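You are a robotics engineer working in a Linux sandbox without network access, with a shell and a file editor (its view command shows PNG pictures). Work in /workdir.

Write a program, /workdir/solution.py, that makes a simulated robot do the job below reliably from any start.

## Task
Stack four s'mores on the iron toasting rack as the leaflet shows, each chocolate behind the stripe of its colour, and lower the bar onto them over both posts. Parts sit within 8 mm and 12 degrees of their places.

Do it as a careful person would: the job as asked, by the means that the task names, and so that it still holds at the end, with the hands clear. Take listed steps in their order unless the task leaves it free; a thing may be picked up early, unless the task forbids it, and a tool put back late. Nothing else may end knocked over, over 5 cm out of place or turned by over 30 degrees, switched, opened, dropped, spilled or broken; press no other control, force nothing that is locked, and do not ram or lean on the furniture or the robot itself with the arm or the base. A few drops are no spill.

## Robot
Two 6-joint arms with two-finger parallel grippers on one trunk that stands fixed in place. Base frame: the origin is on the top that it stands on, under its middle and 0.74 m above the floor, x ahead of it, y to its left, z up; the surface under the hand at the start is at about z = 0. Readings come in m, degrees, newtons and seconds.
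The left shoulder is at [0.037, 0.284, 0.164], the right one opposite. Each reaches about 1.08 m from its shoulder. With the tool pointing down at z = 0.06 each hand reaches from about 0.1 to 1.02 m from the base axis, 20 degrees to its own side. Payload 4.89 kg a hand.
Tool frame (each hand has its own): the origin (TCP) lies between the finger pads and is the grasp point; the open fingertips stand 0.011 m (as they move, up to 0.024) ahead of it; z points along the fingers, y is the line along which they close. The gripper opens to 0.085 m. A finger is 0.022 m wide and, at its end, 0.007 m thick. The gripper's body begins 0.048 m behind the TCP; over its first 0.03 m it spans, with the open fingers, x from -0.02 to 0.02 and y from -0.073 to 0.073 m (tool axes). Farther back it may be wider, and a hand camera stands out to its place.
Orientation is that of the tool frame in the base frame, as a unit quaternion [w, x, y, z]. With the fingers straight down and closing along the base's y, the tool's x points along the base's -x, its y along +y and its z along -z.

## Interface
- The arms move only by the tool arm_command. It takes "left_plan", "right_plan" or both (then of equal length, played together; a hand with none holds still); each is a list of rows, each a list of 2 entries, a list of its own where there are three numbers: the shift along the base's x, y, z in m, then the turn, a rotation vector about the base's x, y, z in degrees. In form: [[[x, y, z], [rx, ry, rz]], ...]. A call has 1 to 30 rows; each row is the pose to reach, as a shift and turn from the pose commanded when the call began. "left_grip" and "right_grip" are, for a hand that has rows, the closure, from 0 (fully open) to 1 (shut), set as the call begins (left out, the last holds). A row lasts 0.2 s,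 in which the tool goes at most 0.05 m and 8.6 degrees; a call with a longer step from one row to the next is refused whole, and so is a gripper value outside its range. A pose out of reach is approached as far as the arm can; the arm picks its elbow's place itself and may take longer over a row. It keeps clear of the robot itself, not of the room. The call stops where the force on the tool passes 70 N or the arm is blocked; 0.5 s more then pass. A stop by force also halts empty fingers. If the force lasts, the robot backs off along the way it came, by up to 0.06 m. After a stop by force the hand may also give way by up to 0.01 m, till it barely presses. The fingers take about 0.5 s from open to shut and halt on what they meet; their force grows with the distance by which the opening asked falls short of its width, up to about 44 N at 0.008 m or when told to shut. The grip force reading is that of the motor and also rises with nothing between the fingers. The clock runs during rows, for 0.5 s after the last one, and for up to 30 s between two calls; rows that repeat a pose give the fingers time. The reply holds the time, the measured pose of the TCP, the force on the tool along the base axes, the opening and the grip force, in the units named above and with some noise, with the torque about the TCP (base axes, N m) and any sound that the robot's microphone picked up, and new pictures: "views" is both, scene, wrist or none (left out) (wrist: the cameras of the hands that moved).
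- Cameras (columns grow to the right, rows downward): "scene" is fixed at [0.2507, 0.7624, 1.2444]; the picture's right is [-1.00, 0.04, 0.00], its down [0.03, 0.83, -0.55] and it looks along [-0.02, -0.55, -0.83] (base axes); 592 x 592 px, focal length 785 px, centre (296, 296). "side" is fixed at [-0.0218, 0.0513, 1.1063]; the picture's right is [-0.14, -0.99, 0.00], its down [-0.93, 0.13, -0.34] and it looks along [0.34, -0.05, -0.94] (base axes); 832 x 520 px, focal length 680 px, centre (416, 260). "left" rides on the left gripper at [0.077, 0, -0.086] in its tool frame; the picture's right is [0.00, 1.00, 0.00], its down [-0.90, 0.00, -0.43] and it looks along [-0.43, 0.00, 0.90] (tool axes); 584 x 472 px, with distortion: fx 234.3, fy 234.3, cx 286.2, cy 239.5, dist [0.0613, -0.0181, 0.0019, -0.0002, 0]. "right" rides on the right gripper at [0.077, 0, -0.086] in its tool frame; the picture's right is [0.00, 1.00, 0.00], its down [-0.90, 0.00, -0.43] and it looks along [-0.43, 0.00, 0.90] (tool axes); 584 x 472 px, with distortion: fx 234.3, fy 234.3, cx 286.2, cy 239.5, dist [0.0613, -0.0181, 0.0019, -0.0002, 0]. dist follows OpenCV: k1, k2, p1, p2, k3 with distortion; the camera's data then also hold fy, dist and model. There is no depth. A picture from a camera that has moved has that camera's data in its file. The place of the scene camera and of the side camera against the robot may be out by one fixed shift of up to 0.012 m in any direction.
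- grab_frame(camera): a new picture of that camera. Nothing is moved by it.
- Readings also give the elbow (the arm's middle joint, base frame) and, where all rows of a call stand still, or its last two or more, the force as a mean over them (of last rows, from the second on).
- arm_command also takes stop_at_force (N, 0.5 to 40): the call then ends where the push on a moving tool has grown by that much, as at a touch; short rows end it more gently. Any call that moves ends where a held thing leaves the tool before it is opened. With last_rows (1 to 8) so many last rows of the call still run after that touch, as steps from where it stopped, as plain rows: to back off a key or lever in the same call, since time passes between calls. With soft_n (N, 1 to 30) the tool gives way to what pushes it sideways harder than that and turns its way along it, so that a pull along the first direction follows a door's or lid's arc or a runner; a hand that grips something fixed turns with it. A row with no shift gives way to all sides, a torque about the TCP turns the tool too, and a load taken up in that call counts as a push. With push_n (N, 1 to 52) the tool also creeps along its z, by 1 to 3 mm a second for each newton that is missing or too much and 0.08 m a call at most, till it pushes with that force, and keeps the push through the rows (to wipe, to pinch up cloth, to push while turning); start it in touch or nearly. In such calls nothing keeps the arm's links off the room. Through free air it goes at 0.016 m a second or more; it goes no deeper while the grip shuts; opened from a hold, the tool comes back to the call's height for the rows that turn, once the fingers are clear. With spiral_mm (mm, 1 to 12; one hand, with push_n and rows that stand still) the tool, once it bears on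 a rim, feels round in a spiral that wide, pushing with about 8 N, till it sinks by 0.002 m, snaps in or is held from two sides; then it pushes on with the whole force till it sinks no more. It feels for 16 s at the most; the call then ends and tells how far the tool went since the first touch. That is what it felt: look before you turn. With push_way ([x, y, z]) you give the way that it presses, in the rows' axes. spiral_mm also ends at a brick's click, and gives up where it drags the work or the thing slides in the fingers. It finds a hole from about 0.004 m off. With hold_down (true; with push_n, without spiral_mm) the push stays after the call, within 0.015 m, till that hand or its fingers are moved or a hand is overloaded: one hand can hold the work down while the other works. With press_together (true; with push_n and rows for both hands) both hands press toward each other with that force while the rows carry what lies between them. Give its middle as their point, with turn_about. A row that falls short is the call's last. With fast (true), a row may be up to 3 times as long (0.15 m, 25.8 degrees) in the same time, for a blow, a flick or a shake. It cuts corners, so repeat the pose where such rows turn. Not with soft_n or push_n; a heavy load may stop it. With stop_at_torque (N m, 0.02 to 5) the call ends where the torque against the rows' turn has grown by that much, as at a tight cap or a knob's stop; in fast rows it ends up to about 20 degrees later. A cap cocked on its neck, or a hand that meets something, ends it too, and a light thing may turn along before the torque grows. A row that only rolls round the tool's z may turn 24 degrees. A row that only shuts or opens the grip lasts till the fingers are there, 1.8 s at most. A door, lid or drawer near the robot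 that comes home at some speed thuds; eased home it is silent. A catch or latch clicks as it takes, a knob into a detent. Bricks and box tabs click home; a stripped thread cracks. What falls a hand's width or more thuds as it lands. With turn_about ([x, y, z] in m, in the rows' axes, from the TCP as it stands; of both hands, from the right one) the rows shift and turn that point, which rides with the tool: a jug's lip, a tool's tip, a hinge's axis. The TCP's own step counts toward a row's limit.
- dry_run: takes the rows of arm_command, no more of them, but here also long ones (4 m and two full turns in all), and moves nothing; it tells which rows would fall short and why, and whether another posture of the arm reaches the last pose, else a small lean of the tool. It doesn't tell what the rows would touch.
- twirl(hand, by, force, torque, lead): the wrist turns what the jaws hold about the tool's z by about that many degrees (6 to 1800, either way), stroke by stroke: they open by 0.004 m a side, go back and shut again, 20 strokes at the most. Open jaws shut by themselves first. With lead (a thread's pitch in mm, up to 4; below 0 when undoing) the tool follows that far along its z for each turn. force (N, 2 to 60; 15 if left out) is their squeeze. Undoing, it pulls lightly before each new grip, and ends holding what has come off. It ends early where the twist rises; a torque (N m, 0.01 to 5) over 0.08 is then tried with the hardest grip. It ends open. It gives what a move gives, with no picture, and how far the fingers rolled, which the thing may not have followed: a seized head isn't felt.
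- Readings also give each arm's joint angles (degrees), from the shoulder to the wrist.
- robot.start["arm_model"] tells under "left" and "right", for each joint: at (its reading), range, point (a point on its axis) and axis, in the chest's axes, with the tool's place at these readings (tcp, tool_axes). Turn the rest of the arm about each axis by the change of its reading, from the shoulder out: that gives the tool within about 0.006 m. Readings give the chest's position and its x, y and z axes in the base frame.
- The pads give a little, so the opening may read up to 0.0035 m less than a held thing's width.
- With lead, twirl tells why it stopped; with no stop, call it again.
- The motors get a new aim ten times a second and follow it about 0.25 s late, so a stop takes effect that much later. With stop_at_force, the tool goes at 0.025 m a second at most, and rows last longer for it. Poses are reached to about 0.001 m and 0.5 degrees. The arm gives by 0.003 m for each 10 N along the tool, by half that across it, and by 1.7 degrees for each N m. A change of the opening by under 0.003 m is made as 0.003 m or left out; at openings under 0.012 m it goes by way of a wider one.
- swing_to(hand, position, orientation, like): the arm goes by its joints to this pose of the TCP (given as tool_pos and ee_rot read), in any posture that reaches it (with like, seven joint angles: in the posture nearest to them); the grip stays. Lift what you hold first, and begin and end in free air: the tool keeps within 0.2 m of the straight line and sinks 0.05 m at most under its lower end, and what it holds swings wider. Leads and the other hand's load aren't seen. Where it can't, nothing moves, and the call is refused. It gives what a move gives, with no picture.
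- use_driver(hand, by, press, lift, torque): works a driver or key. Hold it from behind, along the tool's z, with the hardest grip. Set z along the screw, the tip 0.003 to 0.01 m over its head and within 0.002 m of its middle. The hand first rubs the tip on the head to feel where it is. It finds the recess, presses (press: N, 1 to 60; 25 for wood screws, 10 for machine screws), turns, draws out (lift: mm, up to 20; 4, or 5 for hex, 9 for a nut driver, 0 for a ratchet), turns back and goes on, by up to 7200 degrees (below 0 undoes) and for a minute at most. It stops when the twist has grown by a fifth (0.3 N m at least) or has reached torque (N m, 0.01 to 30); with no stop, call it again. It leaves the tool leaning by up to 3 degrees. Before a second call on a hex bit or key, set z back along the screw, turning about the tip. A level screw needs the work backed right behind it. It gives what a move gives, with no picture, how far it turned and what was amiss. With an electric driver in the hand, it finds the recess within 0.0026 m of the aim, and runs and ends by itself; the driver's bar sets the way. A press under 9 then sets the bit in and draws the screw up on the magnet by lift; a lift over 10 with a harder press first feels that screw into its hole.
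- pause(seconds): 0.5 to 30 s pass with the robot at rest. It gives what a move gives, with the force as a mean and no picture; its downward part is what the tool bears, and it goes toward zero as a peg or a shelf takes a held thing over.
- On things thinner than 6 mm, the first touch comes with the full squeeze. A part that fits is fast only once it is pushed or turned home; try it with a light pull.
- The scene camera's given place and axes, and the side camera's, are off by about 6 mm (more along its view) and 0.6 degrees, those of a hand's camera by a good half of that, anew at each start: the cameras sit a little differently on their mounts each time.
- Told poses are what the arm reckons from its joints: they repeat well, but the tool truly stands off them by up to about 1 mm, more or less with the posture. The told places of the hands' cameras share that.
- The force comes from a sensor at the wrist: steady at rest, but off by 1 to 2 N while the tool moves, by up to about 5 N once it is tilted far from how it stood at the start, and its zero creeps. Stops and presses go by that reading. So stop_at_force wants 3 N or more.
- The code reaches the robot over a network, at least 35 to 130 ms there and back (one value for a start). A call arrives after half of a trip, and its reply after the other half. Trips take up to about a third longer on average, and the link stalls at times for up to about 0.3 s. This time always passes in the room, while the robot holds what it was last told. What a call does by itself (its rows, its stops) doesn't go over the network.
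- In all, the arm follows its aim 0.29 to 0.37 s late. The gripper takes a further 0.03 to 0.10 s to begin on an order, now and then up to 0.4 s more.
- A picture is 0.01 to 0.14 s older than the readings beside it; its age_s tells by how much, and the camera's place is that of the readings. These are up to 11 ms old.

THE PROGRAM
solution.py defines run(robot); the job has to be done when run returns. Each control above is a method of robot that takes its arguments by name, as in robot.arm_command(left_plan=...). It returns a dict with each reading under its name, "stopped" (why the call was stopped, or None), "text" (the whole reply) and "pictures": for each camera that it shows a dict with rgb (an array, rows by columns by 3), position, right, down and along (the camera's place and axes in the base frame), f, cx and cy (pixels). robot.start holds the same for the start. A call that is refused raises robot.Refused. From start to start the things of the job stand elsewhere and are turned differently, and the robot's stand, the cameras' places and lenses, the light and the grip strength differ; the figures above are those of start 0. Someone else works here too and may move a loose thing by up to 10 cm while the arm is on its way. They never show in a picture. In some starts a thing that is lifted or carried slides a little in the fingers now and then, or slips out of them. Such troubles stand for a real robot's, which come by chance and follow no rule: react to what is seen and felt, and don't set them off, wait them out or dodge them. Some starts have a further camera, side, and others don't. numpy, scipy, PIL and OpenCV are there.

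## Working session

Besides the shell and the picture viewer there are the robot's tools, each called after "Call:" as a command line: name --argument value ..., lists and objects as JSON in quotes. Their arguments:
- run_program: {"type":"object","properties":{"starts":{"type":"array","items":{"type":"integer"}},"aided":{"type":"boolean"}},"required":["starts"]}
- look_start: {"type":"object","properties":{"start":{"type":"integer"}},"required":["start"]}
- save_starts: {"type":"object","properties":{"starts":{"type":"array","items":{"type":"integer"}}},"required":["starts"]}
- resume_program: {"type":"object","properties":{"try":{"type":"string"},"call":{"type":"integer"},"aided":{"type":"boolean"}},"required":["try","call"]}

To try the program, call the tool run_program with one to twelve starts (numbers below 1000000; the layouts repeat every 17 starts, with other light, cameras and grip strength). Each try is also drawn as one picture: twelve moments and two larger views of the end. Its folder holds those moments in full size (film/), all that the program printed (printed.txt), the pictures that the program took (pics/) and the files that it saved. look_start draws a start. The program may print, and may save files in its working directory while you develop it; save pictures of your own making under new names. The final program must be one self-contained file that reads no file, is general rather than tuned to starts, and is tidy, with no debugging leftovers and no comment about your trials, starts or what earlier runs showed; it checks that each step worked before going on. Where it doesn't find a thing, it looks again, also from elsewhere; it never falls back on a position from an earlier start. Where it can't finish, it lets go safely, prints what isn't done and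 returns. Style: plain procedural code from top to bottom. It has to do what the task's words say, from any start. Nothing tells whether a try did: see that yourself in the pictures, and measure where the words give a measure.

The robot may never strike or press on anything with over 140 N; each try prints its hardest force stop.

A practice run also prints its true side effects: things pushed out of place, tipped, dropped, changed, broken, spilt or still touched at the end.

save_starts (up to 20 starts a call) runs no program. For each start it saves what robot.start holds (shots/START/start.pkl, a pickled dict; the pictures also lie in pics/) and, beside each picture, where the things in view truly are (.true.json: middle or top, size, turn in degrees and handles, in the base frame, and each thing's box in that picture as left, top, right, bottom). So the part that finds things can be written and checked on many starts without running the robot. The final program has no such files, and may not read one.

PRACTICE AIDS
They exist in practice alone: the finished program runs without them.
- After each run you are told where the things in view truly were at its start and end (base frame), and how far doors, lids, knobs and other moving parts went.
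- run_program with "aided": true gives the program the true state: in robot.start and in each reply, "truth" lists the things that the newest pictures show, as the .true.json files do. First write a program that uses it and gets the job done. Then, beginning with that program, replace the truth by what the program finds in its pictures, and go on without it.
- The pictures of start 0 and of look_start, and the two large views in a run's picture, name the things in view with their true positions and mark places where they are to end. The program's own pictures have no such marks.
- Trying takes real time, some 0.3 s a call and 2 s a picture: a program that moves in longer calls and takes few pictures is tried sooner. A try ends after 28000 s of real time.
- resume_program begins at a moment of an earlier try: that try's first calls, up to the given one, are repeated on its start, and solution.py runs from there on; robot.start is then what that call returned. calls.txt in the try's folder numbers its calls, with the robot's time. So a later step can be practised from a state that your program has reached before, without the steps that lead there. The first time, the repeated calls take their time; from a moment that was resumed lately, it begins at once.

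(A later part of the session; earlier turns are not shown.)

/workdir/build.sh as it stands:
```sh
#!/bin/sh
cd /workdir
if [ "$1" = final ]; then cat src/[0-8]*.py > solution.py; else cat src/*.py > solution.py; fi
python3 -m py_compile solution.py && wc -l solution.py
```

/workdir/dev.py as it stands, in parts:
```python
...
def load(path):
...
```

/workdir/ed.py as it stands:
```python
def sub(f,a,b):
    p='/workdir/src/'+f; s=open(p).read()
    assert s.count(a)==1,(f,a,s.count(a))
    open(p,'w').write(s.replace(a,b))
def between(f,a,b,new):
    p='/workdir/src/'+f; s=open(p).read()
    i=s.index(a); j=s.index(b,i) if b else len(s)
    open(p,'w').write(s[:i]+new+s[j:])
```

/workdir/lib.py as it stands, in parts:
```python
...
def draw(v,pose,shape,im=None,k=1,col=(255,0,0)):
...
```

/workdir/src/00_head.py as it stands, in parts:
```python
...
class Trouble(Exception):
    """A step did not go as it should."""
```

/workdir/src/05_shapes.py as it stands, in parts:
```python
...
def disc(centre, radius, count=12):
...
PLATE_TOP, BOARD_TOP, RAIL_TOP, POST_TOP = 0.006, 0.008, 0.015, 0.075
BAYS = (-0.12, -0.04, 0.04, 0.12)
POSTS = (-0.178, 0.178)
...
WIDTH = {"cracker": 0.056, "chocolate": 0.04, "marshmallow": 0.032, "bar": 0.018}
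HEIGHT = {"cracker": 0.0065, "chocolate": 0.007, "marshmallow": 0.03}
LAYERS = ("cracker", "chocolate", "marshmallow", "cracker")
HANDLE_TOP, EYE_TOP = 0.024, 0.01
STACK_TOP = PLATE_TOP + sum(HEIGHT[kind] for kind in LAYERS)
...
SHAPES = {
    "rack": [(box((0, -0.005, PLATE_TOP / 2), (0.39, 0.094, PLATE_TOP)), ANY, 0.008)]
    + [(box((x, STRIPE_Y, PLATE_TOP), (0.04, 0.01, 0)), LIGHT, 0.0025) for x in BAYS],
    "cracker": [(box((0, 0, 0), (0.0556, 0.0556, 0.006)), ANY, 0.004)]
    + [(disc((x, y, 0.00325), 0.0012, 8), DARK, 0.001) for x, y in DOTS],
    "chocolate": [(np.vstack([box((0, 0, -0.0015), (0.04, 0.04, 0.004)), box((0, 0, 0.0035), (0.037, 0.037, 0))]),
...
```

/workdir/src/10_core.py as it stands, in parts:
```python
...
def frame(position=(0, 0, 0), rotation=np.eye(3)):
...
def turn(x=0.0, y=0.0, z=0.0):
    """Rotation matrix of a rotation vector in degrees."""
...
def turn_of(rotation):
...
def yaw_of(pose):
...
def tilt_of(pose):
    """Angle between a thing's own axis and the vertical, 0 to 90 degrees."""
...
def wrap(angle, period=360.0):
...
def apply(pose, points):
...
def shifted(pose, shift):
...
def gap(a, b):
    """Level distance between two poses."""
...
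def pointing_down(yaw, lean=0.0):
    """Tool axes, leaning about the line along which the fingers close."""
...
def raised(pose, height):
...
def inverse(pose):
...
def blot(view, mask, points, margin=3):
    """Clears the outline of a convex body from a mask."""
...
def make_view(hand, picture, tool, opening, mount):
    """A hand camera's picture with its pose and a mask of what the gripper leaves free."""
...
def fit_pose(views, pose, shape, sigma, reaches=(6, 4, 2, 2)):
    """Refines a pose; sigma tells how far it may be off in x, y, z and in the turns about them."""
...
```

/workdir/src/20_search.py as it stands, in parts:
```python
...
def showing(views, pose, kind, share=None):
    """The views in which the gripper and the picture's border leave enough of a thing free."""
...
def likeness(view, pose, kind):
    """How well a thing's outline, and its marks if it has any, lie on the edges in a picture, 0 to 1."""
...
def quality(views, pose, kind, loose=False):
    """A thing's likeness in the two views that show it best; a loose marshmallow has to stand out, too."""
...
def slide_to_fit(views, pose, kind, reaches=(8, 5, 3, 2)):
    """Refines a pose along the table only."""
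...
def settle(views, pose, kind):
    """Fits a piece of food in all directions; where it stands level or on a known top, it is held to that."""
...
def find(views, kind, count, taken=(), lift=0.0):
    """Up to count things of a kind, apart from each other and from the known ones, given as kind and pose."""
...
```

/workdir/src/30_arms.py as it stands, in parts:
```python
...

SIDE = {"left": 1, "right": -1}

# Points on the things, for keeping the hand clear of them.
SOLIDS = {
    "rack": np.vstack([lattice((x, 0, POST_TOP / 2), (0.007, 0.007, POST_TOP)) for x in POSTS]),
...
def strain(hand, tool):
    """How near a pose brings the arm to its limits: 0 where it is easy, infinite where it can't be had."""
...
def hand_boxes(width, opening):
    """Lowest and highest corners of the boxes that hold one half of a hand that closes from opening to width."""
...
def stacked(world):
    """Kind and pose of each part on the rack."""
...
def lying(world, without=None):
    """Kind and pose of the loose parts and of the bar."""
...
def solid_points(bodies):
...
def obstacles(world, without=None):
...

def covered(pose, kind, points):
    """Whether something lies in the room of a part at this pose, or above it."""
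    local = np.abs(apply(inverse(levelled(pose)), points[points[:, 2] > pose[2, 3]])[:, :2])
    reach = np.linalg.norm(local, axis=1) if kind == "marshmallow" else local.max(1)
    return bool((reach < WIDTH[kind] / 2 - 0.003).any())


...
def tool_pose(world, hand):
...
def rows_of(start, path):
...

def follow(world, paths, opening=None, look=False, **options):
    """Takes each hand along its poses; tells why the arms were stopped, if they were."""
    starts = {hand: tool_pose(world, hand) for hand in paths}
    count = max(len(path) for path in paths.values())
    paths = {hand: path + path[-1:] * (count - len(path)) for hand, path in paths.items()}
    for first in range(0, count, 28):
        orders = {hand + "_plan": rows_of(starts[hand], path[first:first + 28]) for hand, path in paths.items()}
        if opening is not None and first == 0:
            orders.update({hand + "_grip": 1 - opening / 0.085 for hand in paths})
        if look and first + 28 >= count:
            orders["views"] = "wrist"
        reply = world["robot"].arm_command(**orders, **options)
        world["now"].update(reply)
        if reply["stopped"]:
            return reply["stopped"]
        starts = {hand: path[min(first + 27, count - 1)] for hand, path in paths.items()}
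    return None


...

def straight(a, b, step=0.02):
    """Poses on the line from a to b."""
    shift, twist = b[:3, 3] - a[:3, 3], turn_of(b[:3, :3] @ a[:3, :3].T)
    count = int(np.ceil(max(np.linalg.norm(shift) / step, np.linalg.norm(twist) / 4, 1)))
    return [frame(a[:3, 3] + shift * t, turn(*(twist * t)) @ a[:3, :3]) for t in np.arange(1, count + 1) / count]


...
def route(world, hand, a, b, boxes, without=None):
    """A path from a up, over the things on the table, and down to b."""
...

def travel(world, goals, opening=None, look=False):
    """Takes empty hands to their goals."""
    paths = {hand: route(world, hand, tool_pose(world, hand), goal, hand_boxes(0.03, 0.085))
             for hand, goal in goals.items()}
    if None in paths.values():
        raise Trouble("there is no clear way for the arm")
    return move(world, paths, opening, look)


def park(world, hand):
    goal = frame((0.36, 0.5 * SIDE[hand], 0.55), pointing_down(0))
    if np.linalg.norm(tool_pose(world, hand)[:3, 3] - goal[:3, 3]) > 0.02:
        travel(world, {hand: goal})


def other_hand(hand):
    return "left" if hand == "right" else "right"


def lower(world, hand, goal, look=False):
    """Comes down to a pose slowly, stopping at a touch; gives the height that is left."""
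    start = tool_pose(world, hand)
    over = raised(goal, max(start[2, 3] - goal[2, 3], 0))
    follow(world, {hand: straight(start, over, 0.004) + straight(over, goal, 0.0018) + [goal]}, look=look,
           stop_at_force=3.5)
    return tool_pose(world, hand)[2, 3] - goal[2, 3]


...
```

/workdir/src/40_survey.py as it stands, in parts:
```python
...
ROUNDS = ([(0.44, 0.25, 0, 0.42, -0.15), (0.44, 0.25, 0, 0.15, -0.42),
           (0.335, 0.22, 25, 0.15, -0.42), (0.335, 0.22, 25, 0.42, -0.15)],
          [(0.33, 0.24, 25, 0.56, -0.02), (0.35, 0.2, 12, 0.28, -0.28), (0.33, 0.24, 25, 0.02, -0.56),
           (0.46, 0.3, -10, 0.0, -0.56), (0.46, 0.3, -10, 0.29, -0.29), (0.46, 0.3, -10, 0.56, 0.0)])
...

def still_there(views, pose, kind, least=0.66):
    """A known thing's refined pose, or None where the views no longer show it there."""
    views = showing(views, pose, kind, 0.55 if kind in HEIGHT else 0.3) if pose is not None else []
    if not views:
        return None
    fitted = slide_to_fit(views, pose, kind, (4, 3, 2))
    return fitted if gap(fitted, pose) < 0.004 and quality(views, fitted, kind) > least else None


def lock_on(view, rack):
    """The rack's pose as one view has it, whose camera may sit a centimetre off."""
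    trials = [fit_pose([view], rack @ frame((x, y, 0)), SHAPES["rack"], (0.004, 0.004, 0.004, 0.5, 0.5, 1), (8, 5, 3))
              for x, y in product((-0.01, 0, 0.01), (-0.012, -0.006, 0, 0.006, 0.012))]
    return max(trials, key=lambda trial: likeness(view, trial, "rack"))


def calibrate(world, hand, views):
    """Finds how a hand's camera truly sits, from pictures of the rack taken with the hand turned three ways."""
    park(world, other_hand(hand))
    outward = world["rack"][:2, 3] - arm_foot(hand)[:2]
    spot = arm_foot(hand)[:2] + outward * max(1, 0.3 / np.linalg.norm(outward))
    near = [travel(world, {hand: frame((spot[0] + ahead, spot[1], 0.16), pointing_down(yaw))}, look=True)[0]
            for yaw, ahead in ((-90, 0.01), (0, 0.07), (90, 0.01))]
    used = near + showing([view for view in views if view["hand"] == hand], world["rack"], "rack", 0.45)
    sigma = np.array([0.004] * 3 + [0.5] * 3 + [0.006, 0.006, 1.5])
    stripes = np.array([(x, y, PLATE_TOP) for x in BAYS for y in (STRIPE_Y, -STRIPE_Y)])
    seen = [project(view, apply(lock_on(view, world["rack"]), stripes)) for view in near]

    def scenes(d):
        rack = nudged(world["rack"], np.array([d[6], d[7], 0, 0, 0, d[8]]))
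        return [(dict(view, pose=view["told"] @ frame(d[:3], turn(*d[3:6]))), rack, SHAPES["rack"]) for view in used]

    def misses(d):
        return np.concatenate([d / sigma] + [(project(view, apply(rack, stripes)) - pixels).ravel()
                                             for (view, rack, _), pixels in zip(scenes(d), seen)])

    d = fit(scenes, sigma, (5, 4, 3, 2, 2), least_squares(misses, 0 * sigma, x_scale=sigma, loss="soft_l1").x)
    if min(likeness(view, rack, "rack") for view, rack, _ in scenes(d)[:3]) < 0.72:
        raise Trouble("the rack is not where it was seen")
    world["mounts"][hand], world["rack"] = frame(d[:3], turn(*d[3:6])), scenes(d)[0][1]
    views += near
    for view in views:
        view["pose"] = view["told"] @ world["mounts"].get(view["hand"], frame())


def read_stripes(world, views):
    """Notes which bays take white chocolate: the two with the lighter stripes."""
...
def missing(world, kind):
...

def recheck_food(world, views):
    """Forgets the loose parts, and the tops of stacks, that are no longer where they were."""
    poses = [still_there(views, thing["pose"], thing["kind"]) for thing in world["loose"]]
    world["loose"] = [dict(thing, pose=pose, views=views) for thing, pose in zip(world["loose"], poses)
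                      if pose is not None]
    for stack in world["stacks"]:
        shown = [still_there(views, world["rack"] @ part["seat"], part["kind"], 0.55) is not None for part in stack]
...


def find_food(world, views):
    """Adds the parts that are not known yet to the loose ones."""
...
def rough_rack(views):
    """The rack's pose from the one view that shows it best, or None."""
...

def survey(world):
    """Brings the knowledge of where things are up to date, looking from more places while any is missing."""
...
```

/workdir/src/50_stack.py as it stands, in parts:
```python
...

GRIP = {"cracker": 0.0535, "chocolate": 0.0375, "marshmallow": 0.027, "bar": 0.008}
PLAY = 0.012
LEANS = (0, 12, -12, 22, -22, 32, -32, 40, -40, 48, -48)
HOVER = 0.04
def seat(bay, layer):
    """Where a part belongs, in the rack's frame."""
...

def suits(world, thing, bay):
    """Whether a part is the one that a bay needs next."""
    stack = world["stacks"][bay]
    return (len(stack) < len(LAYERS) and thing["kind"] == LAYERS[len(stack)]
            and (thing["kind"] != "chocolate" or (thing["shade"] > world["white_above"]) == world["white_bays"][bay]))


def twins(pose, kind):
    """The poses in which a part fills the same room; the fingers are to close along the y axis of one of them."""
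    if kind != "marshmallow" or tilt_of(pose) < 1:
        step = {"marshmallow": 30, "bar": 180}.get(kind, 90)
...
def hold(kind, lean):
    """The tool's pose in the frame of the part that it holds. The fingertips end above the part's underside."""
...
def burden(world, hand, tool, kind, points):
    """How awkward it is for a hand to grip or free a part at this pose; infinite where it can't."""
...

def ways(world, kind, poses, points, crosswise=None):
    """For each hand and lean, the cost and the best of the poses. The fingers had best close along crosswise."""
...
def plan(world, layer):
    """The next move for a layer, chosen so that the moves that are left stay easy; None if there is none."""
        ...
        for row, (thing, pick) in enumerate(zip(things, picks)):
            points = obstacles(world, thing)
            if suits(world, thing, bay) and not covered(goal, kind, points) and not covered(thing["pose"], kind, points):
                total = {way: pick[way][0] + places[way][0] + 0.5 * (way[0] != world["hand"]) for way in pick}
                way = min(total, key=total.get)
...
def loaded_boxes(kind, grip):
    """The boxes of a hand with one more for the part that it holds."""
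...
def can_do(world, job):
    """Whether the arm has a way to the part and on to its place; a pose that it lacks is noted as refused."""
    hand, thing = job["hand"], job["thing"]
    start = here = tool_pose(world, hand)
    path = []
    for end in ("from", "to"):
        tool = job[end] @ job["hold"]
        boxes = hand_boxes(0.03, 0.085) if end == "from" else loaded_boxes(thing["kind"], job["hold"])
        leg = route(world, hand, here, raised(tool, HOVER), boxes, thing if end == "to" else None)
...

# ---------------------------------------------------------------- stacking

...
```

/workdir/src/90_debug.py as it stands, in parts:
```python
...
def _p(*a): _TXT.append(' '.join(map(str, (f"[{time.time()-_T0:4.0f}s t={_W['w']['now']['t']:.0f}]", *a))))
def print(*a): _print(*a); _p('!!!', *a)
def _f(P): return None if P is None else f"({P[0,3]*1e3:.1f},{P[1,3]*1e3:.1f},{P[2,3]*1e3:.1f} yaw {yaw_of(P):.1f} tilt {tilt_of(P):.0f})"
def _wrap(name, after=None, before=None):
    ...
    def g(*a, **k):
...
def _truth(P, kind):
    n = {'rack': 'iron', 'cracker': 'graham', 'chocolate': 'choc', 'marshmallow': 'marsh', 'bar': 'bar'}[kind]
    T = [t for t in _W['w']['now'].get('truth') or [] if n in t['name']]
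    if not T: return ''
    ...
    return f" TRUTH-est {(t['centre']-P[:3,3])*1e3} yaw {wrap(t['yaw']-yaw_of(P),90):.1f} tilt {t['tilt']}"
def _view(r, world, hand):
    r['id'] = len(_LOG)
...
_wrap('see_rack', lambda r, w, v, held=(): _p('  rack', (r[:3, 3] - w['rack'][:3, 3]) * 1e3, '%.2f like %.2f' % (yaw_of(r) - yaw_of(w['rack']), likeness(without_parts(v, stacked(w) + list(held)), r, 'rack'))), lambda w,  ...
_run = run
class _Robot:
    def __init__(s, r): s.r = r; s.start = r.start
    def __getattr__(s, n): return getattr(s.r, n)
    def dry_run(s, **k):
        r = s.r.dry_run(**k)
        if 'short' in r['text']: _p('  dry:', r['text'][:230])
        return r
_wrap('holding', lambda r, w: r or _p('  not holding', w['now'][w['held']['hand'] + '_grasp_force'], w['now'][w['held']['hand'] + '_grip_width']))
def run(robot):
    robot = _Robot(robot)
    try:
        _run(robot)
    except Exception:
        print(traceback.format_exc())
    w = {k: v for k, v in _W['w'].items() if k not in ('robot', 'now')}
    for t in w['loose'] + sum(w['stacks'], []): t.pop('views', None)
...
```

```bash
cd /workdir; cat > /tmp/e2.py <<'EOF'
from ed import *
between('30_arms.py','def follow(','def straight(','''def follow(world, paths, opening=None, **options):
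    """Takes each hand along its poses; tells why the arms were stopped, if they were."""
    starts = {hand: tool_pose(world, hand) for hand in paths}
    count = max(len(path) for path in paths.values())
    paths = {hand: path + path[-1:] * (count - len(path)) for hand, path in paths.items()}
    for first in range(0, count, ROWS):
        orders = {hand + "_plan": rows_of(starts[hand], path[first:first + ROWS]) for hand, path in paths.items()}
        if opening is not None and first == 0:
            orders.update({hand + "_grip": 1 - opening / WIDE_OPEN for hand in paths})
        world["now"].update(world["robot"].arm_command(**orders, **options))
        if world["now"]["stopped"]:
            return world["now"]["stopped"]
        starts = {hand: path[:first + ROWS][-1] for hand, path in paths.items()}
    return None


def move(world, paths, opening=None):
    """Follows the paths through free air and checks that the hands got there."""
    stopped = follow(world, {hand: path + path[-1:] * 2 for hand, path in paths.items()}, opening)
    if stopped:
        raise Trouble(f"the arm was {stopped}")
    for hand, path in paths.items():
        reached = tool_pose(world, hand)
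        if (np.linalg.norm(reached[:3, 3] - path[-1][:3, 3]) > 0.006
                or np.linalg.norm(turn_of(reached[:3, :3] @ path[-1][:3, :3].T)) > 3):
            world["refused"].append((hand, path[-1]))
            raise Trouble(f"the {hand} arm fell short")


def look(world, hand):
    picture = world["robot"].grab_frame(camera=hand)["pictures"][hand]
    mount = world["mounts"].get(hand, frame())
    return make_view(hand, picture, tool_pose(world, hand), world["now"][hand + "_grip_width"], mount)


''')
sub('30_arms.py','SIDE = {"left": 1, "right": -1}\n','SIDE = {"left": 1, "right": -1}\nWIDE_OPEN = 0.085\nROWS = 28\n')
between('30_arms.py','def travel(','def park(','''def travel(world, goals, opening=None):
    """Takes empty hands to their goals."""
    paths = {hand: route(world, hand, tool_pose(world, hand), goal, hand_boxes(0.03, WIDE_OPEN))
             for hand, goal in goals.items()}
    if None in paths.values():
        raise Trouble("there is no clear way for the arm")
    move(world, paths, opening)


def look_from(world, goals, opening=WIDE_OPEN):
    travel(world, goals, opening)
    return [look(world, hand) for hand in goals]


''')
between('30_arms.py','def lower(',None,'''def lower(world, hand, goal):
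    """Comes down to a pose slowly, stopping at a touch; gives the height that is left."""
    start = tool_pose(world, hand)
    over = raised(goal, max(start[2, 3] - goal[2, 3], 0))
    follow(world, {hand: straight(start, over, 0.004) + straight(over, goal, 0.0018) + [goal]}, stop_at_force=3.5)
    return tool_pose(world, hand)[2, 3] - goal[2, 3]


def lift(world, hand, height):
    tool = tool_pose(world, hand)
    move(world, {hand: straight(tool, raised(tool, height), 0.01)})


def set_fingers(world, hand, opening):
    """Asks for an opening and gives the one that the fingers reach."""
    follow(world, {hand: [tool_pose(world, hand)] * 2}, opening)
    return world["now"][hand + "_grip_width"]
''')

# ---- survey
between('40_survey.py','def still_there(','def lock_on(','''def still_there(views, pose, kind, least=0.66, share=None):
    """A known thing's refined pose, or None where the views no longer show it there."""
    views = showing(views, pose, kind, share) if pose is not None else []
    if not views:
        return None
    fitted = slide_to_fit(views, pose, kind, (4, 3, 2))
    return fitted if gap(fitted, pose) < 0.004 and quality(views, fitted, kind) > least else None


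def masked(view, bodies):
    """A view in which some things, given as kind and pose, are left out."""
    free = view["free"].copy()
    for kind, pose in bodies:
        for body, _, _ in SHAPES[kind]:
            blot(view, free, apply(pose, body))
    return dict(view, free=free)


''')
sub('40_survey.py','''    near = [travel(world, {hand: frame((spot[0] + ahead, spot[1], 0.16), pointing_down(yaw))}, look=True)[0]''',
'''    near = [look_from(world, {hand: frame((spot[0] + ahead, spot[1], 0.16), pointing_down(yaw))})[0]''')
between('40_survey.py','def recheck_food(','def find_food(','''def recheck_loose(world, views):
    """Forgets the loose parts that are no longer where they were."""
    poses = [still_there(views, thing["pose"], thing["kind"]) for thing in world["loose"]]
    world["loose"] = [dict(thing, pose=pose, views=views) for thing, pose in zip(world["loose"], poses)
                      if pose is not None]


def top_is_gone(world, views, stack):
    """Whether the views show the top of a stack without the part that was put there."""
    kind, pose = stack[-1]["kind"], world["rack"] @ stack[-1]["seat"]
    above = [(name, other) for name, other in lying(world) if other[2, 3] > pose[2, 3] - 0.005]
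    views = showing([masked(view, above) for view in views], pose, kind, 0.4)
    return bool(views) and still_there(views, pose, kind, 0.45, 0.4) is None


def recheck_stacks(world, views):
    """Forgets the tops of stacks that are gone, and looks for them elsewhere."""
    while not any(missing(world, kind) for kind in HEIGHT):
        gone = [stack.pop() for stack in world["stacks"] if stack and top_is_gone(world, views, stack)]
        if not gone:
            return
        find_food(world, views)


''')
between('40_survey.py','def survey(',None,'''def find_furniture(world, views):
    """Brings the poses of the leaflet, the rack and the bar up to date."""
    bar = world["bar"]
    bar["pose"] = still_there(views, bar["pose"], "bar", 0.6)
    for lift in (0, 0.01, 0.03, STACK_TOP):
        if bar["pose"] is None:
            bar["pose"] = next(iter(find(views, "bar", 1, lift=lift)), None)
    uncovered = [masked(view, stacked(world)) for view in views]
    for kind, shown in (("leaflet", views), ("rack", uncovered)):
        pose = still_there(shown, world[kind], kind, 0.6, 0.15)
        world[kind] = next(iter(find(views, kind, 1)), None) if pose is None else pose


def survey(world):
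    """Brings the knowledge of where things are up to date, looking from more places while any is missing."""
    views = []
    dx, dy = 0.015 * world["chance"].uniform(-1, 1, 2)
    for stations in ROUNDS:
        for x, z, lean, *ys in stations:
            views += look_from(world, {hand: frame((x + dx, y + dy, z), pointing_down(0, lean))
                                       for hand, y in zip(SIDE, ys)})
        if len(world["mounts"]) < len(SIDE):
            world["rack"] = rough_rack(views)
            if world["rack"] is None:
                continue
            for hand in SIDE:
                calibrate(world, hand, views)
            park(world, "right")
        find_furniture(world, views)
        if world["rack"] is None:
            continue
        if world["white_bays"] is None:
            read_stripes(world, views)
        recheck_loose(world, views)
        find_food(world, views)
        recheck_stacks(world, views)
        if world["bar"]["pose"] is not None and not any(missing(world, kind) for kind in HEIGHT):
            break
    if world["rack"] is None:
        raise Trouble("the rack is not to be seen")
''')
EOF
python3 /tmp/e2.py
```

```text
(no output)
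```

```bash
cd /workdir; cat > /tmp/e3.py <<'EOF'
from ed import *
between('40_survey.py','def find_furniture(',None,'''def find_again(views, pose, kind, hidden=(), lifts=(0,)):
    """The pose of the rack, the bar or the leaflet, which some things may partly hide; None if it isn't seen."""
    pose = still_there([masked(view, hidden) for view in views], pose, kind, 0.6, 0.15)
    searched = (found for lift in lifts for found in find(views, kind, 1, lift=lift))
    return next(searched, None) if pose is None else pose


def survey(world):
    """Brings the knowledge of where things are up to date, looking from more places while any is missing."""
    views, rack, bar = [], None, world["bar"]
    dx, dy = 0.015 * turn(z=137 * world["surveys"])[:2, 0] * (world["surveys"] > 0)
    world["surveys"] += 1
    for stations in ROUNDS:
        for x, z, lean, *ys in stations:
            views += look_from(world, {hand: frame((x + dx, y + dy, z), pointing_down(0, lean))
                                       for hand, y in zip(SIDE, ys)})
        if len(world["mounts"]) < len(SIDE):
            world["rack"] = rough_rack(views)
            if world["rack"] is None:
                continue
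            for hand in SIDE:
                calibrate(world, hand, views)
            park(world, "right")
        if world["leaflet"] is None:
            world["leaflet"] = find_again(views, None, "leaflet")
        bar["pose"] = find_again(views, bar["pose"], "bar", lifts=(0, 0.01, 0.03, STACK_TOP))
        rack = find_again(views, world["rack"], "rack", stacked(world))
        if rack is None:
            continue
        world["rack"] = rack
        if world["white_bays"] is None:
            read_stripes(world, views)
        recheck_loose(world, views)
        find_food(world, views)
        recheck_stacks(world, views)
        if not (world["leaflet"] is None or bar["pose"] is None or any(missing(world, kind) for kind in HEIGHT)):
            break
    if rack is None:
        raise Trouble("the rack is not to be seen")
''')

sub('50_stack.py','"marshmallow": 0.027','"marshmallow": 0.029')
between('50_stack.py','def suits(','def twins(','''def suits(world, thing, bay):
    """Whether a part is the one that a bay needs next."""
    if LAYERS[len(world["stacks"][bay]):][:1] != (thing["kind"],):
        return False
    if thing["kind"] != "chocolate":
        return True
    return world["white_above"] is not None and (thing["shade"] > world["white_above"]) == world["white_bays"][bay]


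''')
between('50_stack.py','def covered(','def ways(','')
sub('50_stack.py','''            points = obstacles(world, thing)
            if suits(world, thing, bay) and not covered(goal, kind, points) and not covered(thing["pose"], kind, points):
''','''            points = obstacles(world, thing)
            if suits(world, thing, bay) and not any(covered(pose, kind, points) for pose in (goal, thing["pose"])):
''')
sub('50_stack.py','hand_boxes(0.03, 0.085) if','hand_boxes(0.03, WIDE_OPEN) if')
between('50_stack.py','# ---------------------------------------------------------------- stacking',None,'''# ---------------------------------------------------------------- taking and leaving things

def soft_opening(world, hand, aim):
    """An opening near aim that the fingers reach in one go, tried in the air: a second step dents soft food."""
    asked = aim
    for _ in range(6):
        landed = set_fingers(world, hand, asked)
        set_fingers(world, hand, WIDTH["marshmallow"] + PLAY)
        if -0.0007 < landed - asked < -0.00015:
            break
        asked = landed + 0.0003 if landed < aim + 0.0008 else landed - 0.0007
    return asked


def reach_down(world, job, pose):
    """Lowers the open fingers round a thing."""
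    kind, tool = job["thing"]["kind"], pose @ job["hold"]
    if lower(world, job["hand"], tool) > (0.008 if kind == "marshmallow" else 0.002):
        world["refused"].append((job["hand"], tool))
        raise Trouble(f"the fingers met something beside the {kind}")


def close_on(world, job, pose, opening):
    """Grips the thing at this pose, which the fingers bring to their middle, and notes how it is held."""
    hand, thing = job["hand"], job["thing"]
    set_fingers(world, hand, opening)
    tool = tool_pose(world, hand)
    job["hold"] = inverse(shifted(pose, tool[:3, 1] * ((tool[:3, 3] - pose[:3, 3]) @ tool[:3, 1]))) @ tool
    job["back"], thing["pose"], world["job"] = tool, pose, job
    if world["now"][hand + "_grasp_force"] < (0.25 if thing["kind"] == "marshmallow" else 2):
        thing["misses"] = thing.get("misses", 0) + 1
        raise Trouble(f"the fingers missed the {thing['kind']}")


def see_in_hand(view, job):
    """The pose of the thing between the fingers, or None where it isn't seen there."""
    kind, expected = job["thing"]["kind"], view["tool"] @ inverse(job["hold"])
    firm, slid = (fit_pose([view], expected, SHAPES[kind], (0.003, 0.003, z, 0, 0, 0), (8, 5, 3, 2))
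                  for z in (0, 0.003))
    pose = slid if likeness(view, slid, kind) > likeness(view, firm, kind) + 0.12 else firm
    return pose if likeness(view, pose, kind) > 0.5 else None


def holding(world, job):
    """Whether the thing is still between the fingers; a marshmallow gives too little force to go by."""
    force = world["now"][job["hand"] + "_grasp_force"]
    if job["thing"]["kind"] == "marshmallow":
        return force > 0.6 or see_in_hand(look(world, job["hand"]), job) is not None
    return force > 2


def carry(world, job, goal):
    """Takes the held thing to just above a pose and gives the view from there."""
    hand, thing = job["hand"], job["thing"]
    path = route(world, hand, tool_pose(world, hand), raised(goal @ job["hold"], HOVER),
                 loaded_boxes(thing["kind"], job["hold"]), thing)
    if not path:
        raise Trouble(f"there is no clear way for the {thing['kind']}")
    move(world, {hand: path})
    if not holding(world, job):
        raise Trouble(f"the {thing['kind']} has slipped out of the fingers")
    return look(world, hand)


def let_go(world, job):
    """Opens the fingers and draws the hand back."""
    set_fingers(world, job["hand"], WIDTH[job["thing"]["kind"]] + PLAY)
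    world["job"] = None
    lift(world, job["hand"], HOVER)


# ---------------------------------------------------------------- stacking

def see_rack(world, view, held=()):
    """The rack's pose in a view from above it."""
    view = masked(view, stacked(world) + list(held))
    rack = fit_pose([view], world["rack"], SHAPES["rack"], (0.0005, 0.0005, 0, 0, 0, 0.1), (4, 3, 2))
    if likeness(view, rack, "rack") < 0.55 or gap(rack, world["rack"]) > 0.003:
        raise Trouble("the rack has moved")
    return rack


def see_again(view, pose, kind, within, least=0.55):
    """A part's pose in a view from close by, where it is about where it should be."""
    tried = []
    for radius, count in ((0, 1), (0.006, 6), (0.013, 10), (0.02, 14)):
        if radius < 2.5 * within and max((score for score, _ in tried), default=0) < 0.75:
            fits = [slide_to_fit([view], shifted(pose, shift), kind) for shift in disc((0, 0, 0), radius, count)]
            tried += [(likeness(view, fitted, kind), fitted) for fitted in fits]
    score, seen = max(tried, key=lambda entry: entry[0])
    if score < least or gap(seen, pose) > within:
        raise Trouble(f"the {kind} is not where it was")
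    return seen


def pick_up(world, job):
    """Looks at a part from above and from between the fingers, and grips it."""
    hand, thing, kind = job["hand"], job["thing"], job["thing"]["kind"]
    travel(world, {hand: raised(job["from"] @ job["hold"], HOVER)}, WIDTH[kind] + PLAY)
    opening = GRIP[kind]
    if kind == "marshmallow":
        opening = soft_opening(world, hand, opening - 0.0008 * min(thing.get("misses", 0), 3))
    view = look(world, hand)
    pose = see_again(view, job["from"], kind, 0.01)
    pose = settle(showing(thing["views"], pose, kind) + [view], job["from"], kind)
    pose = see_again(view, min(twins(pose, kind), key=lambda twin: np.abs(twin - job["from"]).sum()), kind, 0.003)
    reach_down(world, job, pose)
    close_on(world, job, see_again(look(world, hand), pose, kind, 0.003, 0.45), opening)


def nearest_twin(goal, pose, kind):
    """The goal, turned about the vertical to that of its twins which is nearest to the pose."""
    off = wrap(yaw_of(pose) - yaw_of(goal))
    return goal @ frame(rotation=turn(z=off if kind == "marshmallow" else 90 * round(off / 90)))


def set_down(world, job, layer):
    """Carries the held part to its bay, sets it down there and notes its pose as seen afterwards."""
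    hand, thing, kind = job["hand"], job["thing"], job["thing"]["kind"]
    view = carry(world, job, job["to"])
    pose = see_in_hand(view, job)
    if pose is None:
        raise Trouble(f"the {kind} has slid in the fingers")
    goal = nearest_twin(see_rack(world, view, [(kind, pose)]) @ seat(job["bay"], layer), pose, kind)
    slide = max((view["tool"] @ inverse(job["hold"]))[2, 3] - pose[2, 3], 0)
    if lower(world, hand, raised(goal, 0.0005) @ inverse(raised(pose, slide)) @ view["tool"]) > slide + 0.004:
        raise Trouble(f"the {kind} met something above its place")
    thing["pose"] = goal
    let_go(world, job)
    view = look(world, hand)
    thing.update(pose=see_again(view, goal, kind, 0.012), views=[view])


def accept(world, thing):
    """Counts a loose part as stacked if it sits well on a bay that needs it."""
    local = inverse(world["rack"]) @ thing["pose"]
    for bay, stack in enumerate(world["stacks"]):
        if suits(world, thing, bay):
            goal = seat(bay, len(stack))
            if (gap(local, goal) < 0.005 and abs(local[2, 3] - goal[2, 3]) < 0.003 and tilt_of(local) < 1
                    and (thing["kind"] == "marshmallow" or abs(wrap(yaw_of(local), 90)) < 7)):
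                stack.append(dict(thing, seat=local))
                world["loose"] = [other for other in world["loose"] if other is not thing]


def layers_done(world):
    return min(len(stack) for stack in world["stacks"])


def stack_layer(world):
    """Puts the next layer on all four bays."""
    layer = layers_done(world)
    for _ in range(40):
        job = plan(world, layer)
        if job is None:
            raise Trouble(f"no {LAYERS[layer]} can be brought to the rack")
        if can_do(world, job):
            pick_up(world, job)
            set_down(world, job, layer)
            accept(world, job["thing"])
        if layers_done(world) > layer:
            return
    raise Trouble("the parts do not stay in their places")
''')
sub('50_stack.py','''    hand, thing = job["hand"], job["thing"]
    start = here = tool_pose(world, hand)
''','''    hand, thing = job["hand"], job["thing"]
    take_turn(world, hand)
    start = here = tool_pose(world, hand)
''')
between('30_arms.py','def other_hand(','def lower(','''def take_turn(world, hand):
    """Gives one hand the table to itself."""
    park(world, "left" if hand == "right" else "right")
    world["hand"] = hand


''')
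sub('40_survey.py','    park(world, other_hand(hand))\n','    take_turn(world, hand)\n')
EOF
python3 /tmp/e3.py
cat > src/60_bar.py <<'EOF'


# ---------------------------------------------------------------- the bar

CAMERA_AT = np.array([0.077, 0, -0.086])
ENDS = np.array([(x, 0, 0) for x in POSTS])
# Shifts along and across the rack at which the eyes are offered to the posts, one after the other.
OFFERS = ((0, 0), (0, 0.002), (0, -0.002), (0.002, 0), (-0.002, 0), (0.002, 0.002), (-0.002, -0.002),
          (0.002, -0.002), (-0.002, 0.002))


def overhead(pose, level, side):
    """The tool's pose with the camera straight above the rack or the bar, which lies across the picture."""
    axes = pointing_down(yaw_of(pose) + side)
    return frame(pose[:3, 3] + (0, 0, level + 0.21) - axes @ CAMERA_AT, axes)


def ends_off(pose, goal):
    """How far each end of the bar is from its goal, in the goal's axes."""
    return apply(inverse(goal) @ pose, ENDS) - ENDS


def over_the_bays(world):
    points = solid_points([("bar", world["bar"]["pose"])])
    return any(covered(world["rack"] @ seat(bay, 0), "cracker", points) for bay in range(len(BAYS)))


def plan_bar(world, goal):
    """The easiest way to take the bar to a pose, with both ends of the way seen from the same side."""
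    bar, points, jobs = world["bar"], obstacles(world, world["bar"]), []
    if bar["pose"] is None:
        raise Trouble("the bar is not to be seen")
    for hand, lean, side, start in product(SIDE, LEANS[:5], (90, -90), twins(bar["pose"], "bar")):
        end = max(twins(goal, "bar"), key=lambda twin: twin[:3, 0] @ start[:3, 0])
        grip = hold("bar", lean)
        cost = sum(burden(world, hand, pose @ grip, "bar", points) + strain(hand, overhead(pose, EYE_TOP, side))
                   for pose in (start, end))
        jobs.append({"thing": bar, "hand": hand, "hold": grip, "from": start, "to": end, "side": side, "cost": cost})
    for job in sorted(jobs, key=lambda job: job["cost"]):
        if job["cost"] < np.inf and can_do(world, job):
            return job
    raise Trouble("neither arm can carry the bar")


def see_posts(world, view):
    """The rack's pose as the tips of its posts tell it."""
    rack = fit_pose([masked(view, stacked(world))], world["rack"], SHAPES["rack"], (0.003, 0.003, 0, 0, 0, 1))
    rack = fit_pose([view], rack, SHAPES["posts"], (0.002, 0.002, 0.001, 0, 0, 0.5), (3, 2, 2))
    if likeness(view, rack, "posts") < 0.5 or gap(rack, world["rack"]) > 0.004:
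        raise Trouble("the posts are not where they were")
    return raised(rack, -rack[2, 3])


def see_eyes(view, pose):
    """The bar's pose as the holes of its eyes tell it."""
    seen = fit_pose([view], pose, SHAPES["bar"], (0.003, 0.003, 0, 0, 0, 1))
    seen = fit_pose([view], seen, SHAPES["eyes"], (0.002, 0.002, 0.001, 0, 0, 0.5), (3, 2, 2))
    if likeness(view, seen, "bar") < 0.55 or gap(seen, pose) > 0.005:
        raise Trouble("the bar is not where it was")
    return raised(seen, pose[2, 3] - seen[2, 3])


def pick_up_bar(world, job):
    """Grips the bar by its handle; gives the bar's pose in the tool's frame as the hand's camera has it."""
    hand, nominal = job["hand"], job["hold"]
    view, = look_from(world, {hand: overhead(job["from"], EYE_TOP, job["side"])})
    pose = see_eyes(view, job["from"])
    travel(world, {hand: raised(pose @ nominal, HOVER)}, WIDTH["bar"] + PLAY)
    see_again(look(world, hand), pose, "bar", 0.004)
    reach_down(world, job, pose)
    see_again(look(world, hand), pose, "bar", 0.004)
    close_on(world, job, pose, GRIP["bar"])
    # The flat pads square the handle up, so of its turns in the hand only that about the closing line is left.
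    pitch = turn_of(job["hold"][:3, :3] @ nominal[:3, :3].T)[1]
    job["hold"] = frame(job["hold"][:3, 3] * (1, 0, 1), turn(y=pitch) @ nominal[:3, :3])
    return slide_of_bar(look(world, hand), job)


def slide_of_bar(view, job):
    """How far along its length the held bar seems to be from where it should be."""
    pose = see_in_hand(view, job)
    if pose is None:
        raise Trouble("the bar has slid in the fingers")
    return (job["hold"] @ inverse(view["tool"]) @ pose)[0, 3]


def bar_off(world, job, goal):
    return ends_off(tool_pose(world, job["hand"]) @ inverse(job["hold"]), goal)


def thread(world, job, rack):
    """Feels both eyes onto the posts. An eye that lands on a tip stops the hand or tilts it."""
    hand = job["hand"]
    for shift in OFFERS:
        above = raised(rack @ frame((*shift, 0)), POST_TOP + 0.006)
        if lower(world, hand, above @ job["hold"]) > 0.003:
            raise Trouble("the bar met something above the posts")
        for _ in range(6):
            if np.abs(bar_off(world, job, above)[:, :2]).max() > 0.0007:
                follow(world, {hand: [above @ job["hold"]] * 2})
        lower(world, hand, raised(tool_pose(world, hand), -0.016))
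        if bar_off(world, job, rack)[:, 2].max() < POST_TOP - 0.007:
            return
        lift(world, hand, 0.016)
    raise Trouble("the eyes do not go over the posts")


def put_bar_on(world):
    """Lowers the bar over both posts onto the s'mores."""
    job = plan_bar(world, raised(world["rack"], STACK_TOP))
    hand = job["hand"]
    view, = look_from(world, {hand: overhead(job["to"], POST_TOP - STACK_TOP, job["side"])})
    rack = max(twins(see_posts(world, view), "bar"), key=lambda twin: twin[:3, 0] @ job["to"][:3, 0])
    at_first = pick_up_bar(world, job)
    view = carry(world, job, raised(rack, STACK_TOP))
    see_rack(world, view, [("bar", view["tool"] @ inverse(job["hold"]))])
    slide = slide_of_bar(view, job) - at_first
    if abs(slide) > 0.002:
        job["hold"] = shifted(job["hold"], (-slide, 0, 0))
    thread(world, job, rack)
    tool = tool_pose(world, hand)
    lower(world, hand, raised(tool, STACK_TOP - bar_off(world, job, rack)[:, 2].mean()))
    world["bar"]["pose"] = raised(rack, STACK_TOP)
    let_go(world, job)


def put_bar_aside(world):
    """Takes the bar off the rack and lays it where it lay at first."""
    job = plan_bar(world, world["bar_home"])
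    pick_up_bar(world, job)
    carry(world, job, job["to"])
    lower(world, job["hand"], job["to"] @ job["hold"])
    world["bar"]["pose"] = job["to"]
    let_go(world, job)


def bar_is_on(world):
    """Whether, seen from above, the bar rests on the four s'mores with a post through each eye."""
    hand, tool = min(((hand, overhead(world["rack"], POST_TOP, side)) for hand, side in product(SIDE, (90, -90))),
                     key=lambda way: strain(*way) + (way[0] != world["hand"]))
    take_turn(world, hand)
    view, = look_from(world, {hand: tool})
    goal = raised(see_posts(world, view), STACK_TOP)
    pose = fit_pose([view], goal, SHAPES["bar"], (0.003, 0.003, 0.003, 0, 0.5, 1))
    return (likeness(view, pose, "bar") > 0.55 and (np.abs(ends_off(pose, goal)) < (0.003, 0.003, 0.005)).all()
            and not any(top_is_gone(world, [view], stack) for stack in world["stacks"]))
EOF
cat > src/70_run.py <<'EOF'


# ---------------------------------------------------------------- the job

def clear_hands(world):
    """Puts back what a hand still holds, and takes both hands out of the way."""
    job = world["job"]
    if job and holding(world, job):
        hand, thing = job["hand"], job["thing"]
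        path = route(world, hand, tool_pose(world, hand), raised(job["back"], HOVER),
                     loaded_boxes(thing["kind"], job["hold"]), thing)
        if path and gap(tool_pose(world, hand), job["back"]) > 0.003:
            follow(world, {hand: path})
        lower(world, hand, job["back"])
    if job:
        let_go(world, job)
    for hand in sorted(SIDE, key=lambda hand: hand != world["hand"]):
        park(world, hand)


def next_stage(world):
    """Surveys the table and does the stage that is due; tells whether the job is done."""
    survey(world)
    for thing in sorted(world["loose"], key=lambda thing: thing["pose"][2, 3]):
        accept(world, thing)
    complete = layers_done(world) == len(LAYERS)
    if over_the_bays(world):
        if complete and bar_is_on(world):
            return True
        put_bar_aside(world)
        return False
    if world["bar_home"] is None:
        world["bar_home"] = world["bar"]["pose"]
    if not complete:
        stack_layer(world)
        return False
    put_bar_on(world)
    return bar_is_on(world)


def run(robot):
    world = {"robot": robot, "now": dict(robot.start), "mounts": {}, "surveys": 0, "refused": [], "hand": "left",
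             "job": None, "rack": None, "leaflet": None, "bar": {"kind": "bar", "pose": None}, "bar_home": None,
             "loose": [], "stacks": [[] for _ in BAYS], "white_bays": None, "white_above": None}
    done = False
    for _ in range(24):
        try:
            done = done or next_stage(world)
        except (Trouble, robot.Refused) as trouble:
            print(f"Looking again, as {trouble}.")
        try:
            clear_hands(world)
            if done:
                print("The four s'mores are stacked and the bar is on them.")
                return
        except (Trouble, robot.Refused) as trouble:
            print(f"The hands are not clear yet, as {trouble}.")
    print(f"Not done: the bays hold {[len(stack) for stack in world['stacks']]} of {len(LAYERS)} parts each, "
          f"and the bar is {'' if done else 'not '}on.")
EOF
```

```text
(no output)
```

```bash
cd /workdir; cat > /tmp/e4.py <<'EOF'
from ed import *
between('90_debug.py','def _view(','_run = run','''def _view(r, hand, p, tool, opening, mount):
    r['id'] = len(_LOG)
    w = _W['w']
    _LOG.append(dict(hand=hand, picture={k: v for k, v in p.items() if k != 'rgb'}, png=cv2.imencode('.png', p['rgb'])[1], tool=tool,
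                     opening=opening, truth=_W.get('truth'), t=w['now']['t'], notes=[]))
_wrap('make_view', _view)
def _note(view, *a): _LOG[view['id']]['notes'].append(a)
def _surveyed(r, w):
    n = len(w['loose']); old = _W.get('loose', [])
    new = [t for t in w['loose'] if not any(np.abs(t['pose'] - o).max() < 0.01 and gap(t['pose'], o) < 0.002 for o in old)]
    _W['loose'] = [t['pose'] for t in w['loose']]
    _p('SURVEY to view', len(_LOG), 'rack', _f(w['rack']), 'bar', _f(w['bar']['pose']), 'leaflet', _f(w['leaflet']), 'white', w['white_bays'], 'stacks', [len(s) for s in w['stacks']], 'loose', n, 'missing', [missing(w, k) for k in HEIGHT], ''.join(f"\\n   {t['kind']} {_f(t['pose'])} {t['shade']:.0f}" for t in new))
_wrap('survey', _surveyed, lambda w: _W.update(w=w))
_wrap('calibrate', lambda r, w, h, v: _p('calibrated', h, w['mounts'][h][:3, 3] * 1e3, turn_of(w['mounts'][h][:3, :3]), _f(w['rack'])))
_wrap('can_do', lambda r, w, j: _p('JOB' if r else 'refused', j['hand'], j['thing']['kind'], _f(j['from']), '-> bay', j.get('bay'), _f(j['to']), 'lean', round(tilt_of(j['hold']))))
_wrap('lower', lambda r, w, h, g: _p('  lowered: left %.1f' % (r * 1e3), (w['now']['stopped'] or '')[:60], 'off', (tool_pose(w, h)[:3, 3] - g[:3, 3]) * 1e3, 'F', w['now'][h + '_force'], 'T', w['now'][h + '_wrist_torque']))
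_wrap('soft_opening', lambda r, w, h, a: _p('  soft %.1f' % (r * 1e3)))
_wrap('close_on', lambda r, w, j, p, o: _p('  gripped %.1f' % (o * 1e3), w['now'][j['hand'] + '_grip_width'], w['now'][j['hand'] + '_grasp_force'], 'F', w['now'][j['hand'] + '_force']))
_see_again = see_again
def see_again(view, pose, kind, within, least=0.55):
    _note(view, 'again', kind, pose, within)
    try:
        s = _see_again(view, pose, kind, within, least)
    except Trouble:
        s = slide_to_fit([view], pose, kind)
        _p('  see FAILED', view['id'], (s[:3, 3] - pose[:3, 3]) * 1e3, 'like %.2f' % likeness(view, s, kind), _truth(pose, kind))
        raise
    _p('  see', view['id'], (s[:3, 3] - pose[:3, 3]) * 1e3, 'yaw %.1f like %.2f' % (wrap(yaw_of(s) - yaw_of(pose)), likeness(view, s, kind)), _truth(s, kind))
    return s
def _inhand(r, v, j):
    kind, e = j['thing']['kind'], v['tool'] @ inverse(j['hold']); _note(v, 'hand', kind, e)
    if r is None: _p('  in hand NONE', v['id'], 'like %.2f' % likeness(v, e, kind), _truth(e, kind))
    else: _p('  in hand', v['id'], (r[:3, 3] - e[:3, 3]) @ v['tool'][:3, :3] * 1e3, 'tilt %.1f like %.2f' % (tilt_of(r), likeness(v, r, kind)), 'grip', _W['w']['now'][v['hand'] + '_grasp_force'], _truth(r, kind))
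_wrap('see_in_hand', _inhand)
def _rack(w, v, held=()):
    _note(v, 'rack', w['rack'], stacked(w) + list(held)); m = masked(v, stacked(w) + list(held))
    r = fit_pose([m], w['rack'], SHAPES["rack"], (0.0005, 0.0005, 0, 0, 0, 0.1), (4, 3, 2))
    _p('  rack', (r[:3, 3] - w['rack'][:3, 3]) * 1e3, '%.2f like %.2f' % (yaw_of(r) - yaw_of(w['rack']), likeness(m, r, 'rack')))
_wrap('see_rack', None, _rack)
def _still(r, views, pose, kind, least=0.66, share=None):
    if pose is None: return
    V = showing(views, pose, kind, share); q = quality(V, pose if r is None else r, kind)
    if r is None or q < least + 0.1: _p('  still', kind, _f(pose), 'views', len(V), 'q %.2f of %.2f' % (q, least), 'GONE' if r is None else '')
_wrap('still_there', _still)
_wrap('see_posts', lambda r, w, v: _p('  posts', v['id'], ends_off(r, w['rack'])[:, :2].ravel() * 1e3, 'like %.2f' % likeness(v, r, 'posts')), lambda w, v: _note(v, 'posts', w['rack']))
_wrap('see_eyes', lambda r, v, p: _p('  eyes', v['id'], ends_off(r, p)[:, :2].ravel() * 1e3, 'like %.2f %.2f' % (likeness(v, r, 'bar'), likeness(v, r, 'eyes'))), lambda v, p: _note(v, 'eyes', p))
_wrap('bar_off', lambda r, w, j, g: _p('  bar off', r.ravel() * 1e3))
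_wrap('ends_off', lambda r, p, g: traceback.extract_stack()[-3].name == 'bar_is_on' and _p('  final ends', r.ravel() * 1e3))
_wrap('bar_is_on', lambda r, w: _p('bar_is_on', r))
''')
between('90_debug.py','class _Robot','def run(robot)','''class _Robot:
    def __init__(s, r): s.r = r; s.start = r.start
    def __getattr__(s, n): return getattr(s.r, n)
    def dry_run(s, **k):
        r = s.r.dry_run(**k)
        if 'short' in r['text']: _p('  dry:', r['text'][:230])
        return r
    def grab_frame(s, **k):
        r = s.r.grab_frame(**k); _W['truth'] = r.get('truth')
        return r
_wrap('holding', lambda r, w, j: r or _p('  not holding', w['now'][j['hand'] + '_grasp_force'], w['now'][j['hand'] + '_grip_width']))
''')
sub('90_debug.py',"T = [t for t in _W['w']['now'].get('truth') or [] if n in t['name']]","T = [t for t in _W.get('truth') or [] if n in t['name']]")
sub('90_debug.py',"if k not in ('robot', 'now')}","if k not in ('robot', 'now', 'job')}")
EOF
python3 /tmp/e4.py; ./build.sh; python3 -m pyflakes solution.py 2>/dev/null | head; cat > t.py <<'EOF'
from lib import *
for st in ROUNDS:
    for x,z,lean,*ys in st:
        print([max(strain(h,frame((x+dx,y+dy,z),pointing_down(0,lean))) for dx in(-.015,.015) for dy in (-.015,.015)) for h,y in zip(SIDE,ys)])
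V,rack,bar,held=pickle.load(open('runs/014_start48/bar.pkl','rb'))
w=pickle.load(open('runs/008_start48/log.pkl','rb'))[1]
w['bar']={'kind':'bar','pose':raised(rack,STACK_TOP)}
v=V[5]
r=see_posts(w,v); print(ends_off(r,rack)*1e3,likeness(v,r,'posts'))
goal=raised(r,STACK_TOP); pose=fit_pose([v], goal, SHAPES["bar"], (0.003, 0.003, 0.003, 0, 0.5, 1))
print(likeness(v,pose,'bar'),ends_off(pose,goal)*1e3)
for s in w['stacks']:
    p=w['rack']@s[-1]['seat']; m=masked(v,lying(w))
    print(top_is_gone(w,[v],s),len(showing([m],p,'cracker',0.4)),quality([m],slide_to_fit([m],p,'cracker'),'cracker'))
print(over_the_bays(w))
im=draw(v,pose,SHAPES['bar'],k=3); im=draw(v,r,SHAPES['posts'],im,3,(0,255,0)); cv2.imwrite('v/a.png',im[150:650,150:1600,::-1])
EOF
python3 t.py
```

```text
1441 solution.py
[np.float64(0.0), np.float64(0.0)]
[np.float64(0.0), np.float64(0.0)]
[np.float64(0.0), np.float64(0.0)]
[np.float64(0.0), np.float64(0.0)]
[np.float64(0.0), np.float64(0.0)]
[np.float64(0.0), np.float64(0.0)]
[np.float64(0.0), np.float64(0.0)]
[np.float64(0.0), np.float64(0.0)]
[np.float64(0.0), np.float64(0.0)]
[np.float64(0.0), np.float64(0.0)]
[[0.83 0.43 0.  ]
 [0.83 0.17 0.  ]] 0.6831716917255959
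0.7881859360142136 [[ 0.53 -1.49  0.66]
 [ 0.53 -0.24  0.21]]
False 1 0.8426473016563842
False 1 0.8771321453834571
False 1 0.8505919043970614
False 1 0.8426960220518916
True
```

View /workdir/v/a.png

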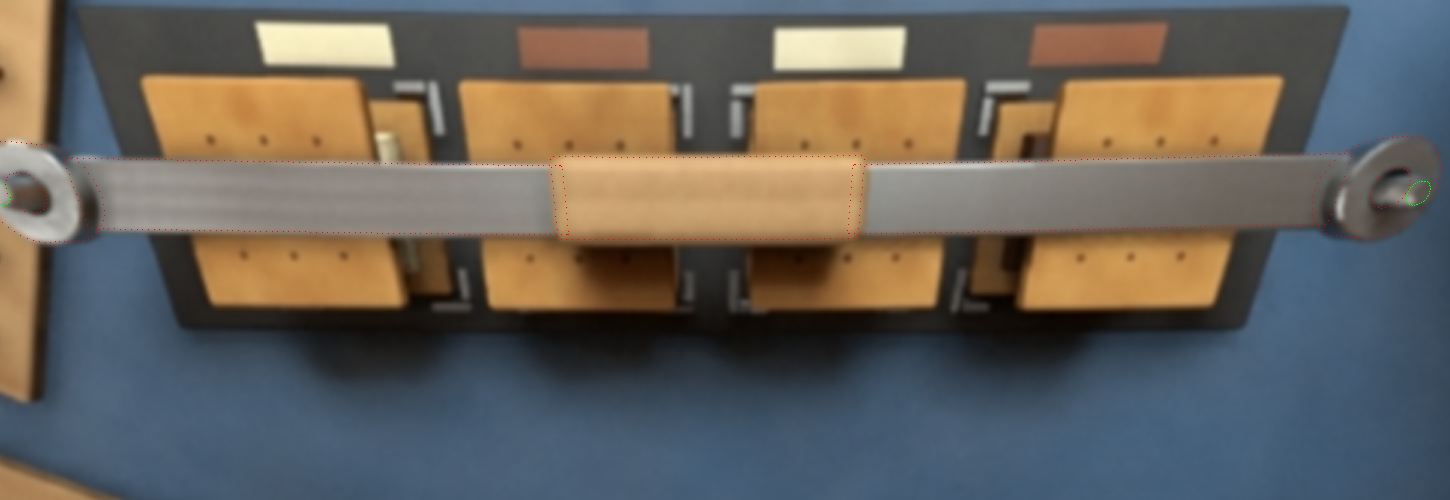

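```bash
cd /workdir; cat > /tmp/e5.py <<'EOF'
from ed import *
between('60_bar.py','def see_posts(','def see_eyes','''def see_posts(world, view):
    """The rack's pose as the tips of its posts tell it."""
    rack = fit_pose([view], see_rack(world, view), SHAPES["posts"], (0.002, 0.002, 0.001, 0, 0, 0.5), (3, 2, 2))
    if likeness(view, rack, "posts") < 0.4:
        raise Trouble("the tips of the posts are not to be seen")
    return raised(rack, -rack[2, 3])


''')
sub('60_bar.py','goal = raised(see_posts(world, view), STACK_TOP)','goal = raised(see_rack(world, view), STACK_TOP)')
EOF
python3 /tmp/e5.py; ./build.sh
```

```text
1440 solution.py
```

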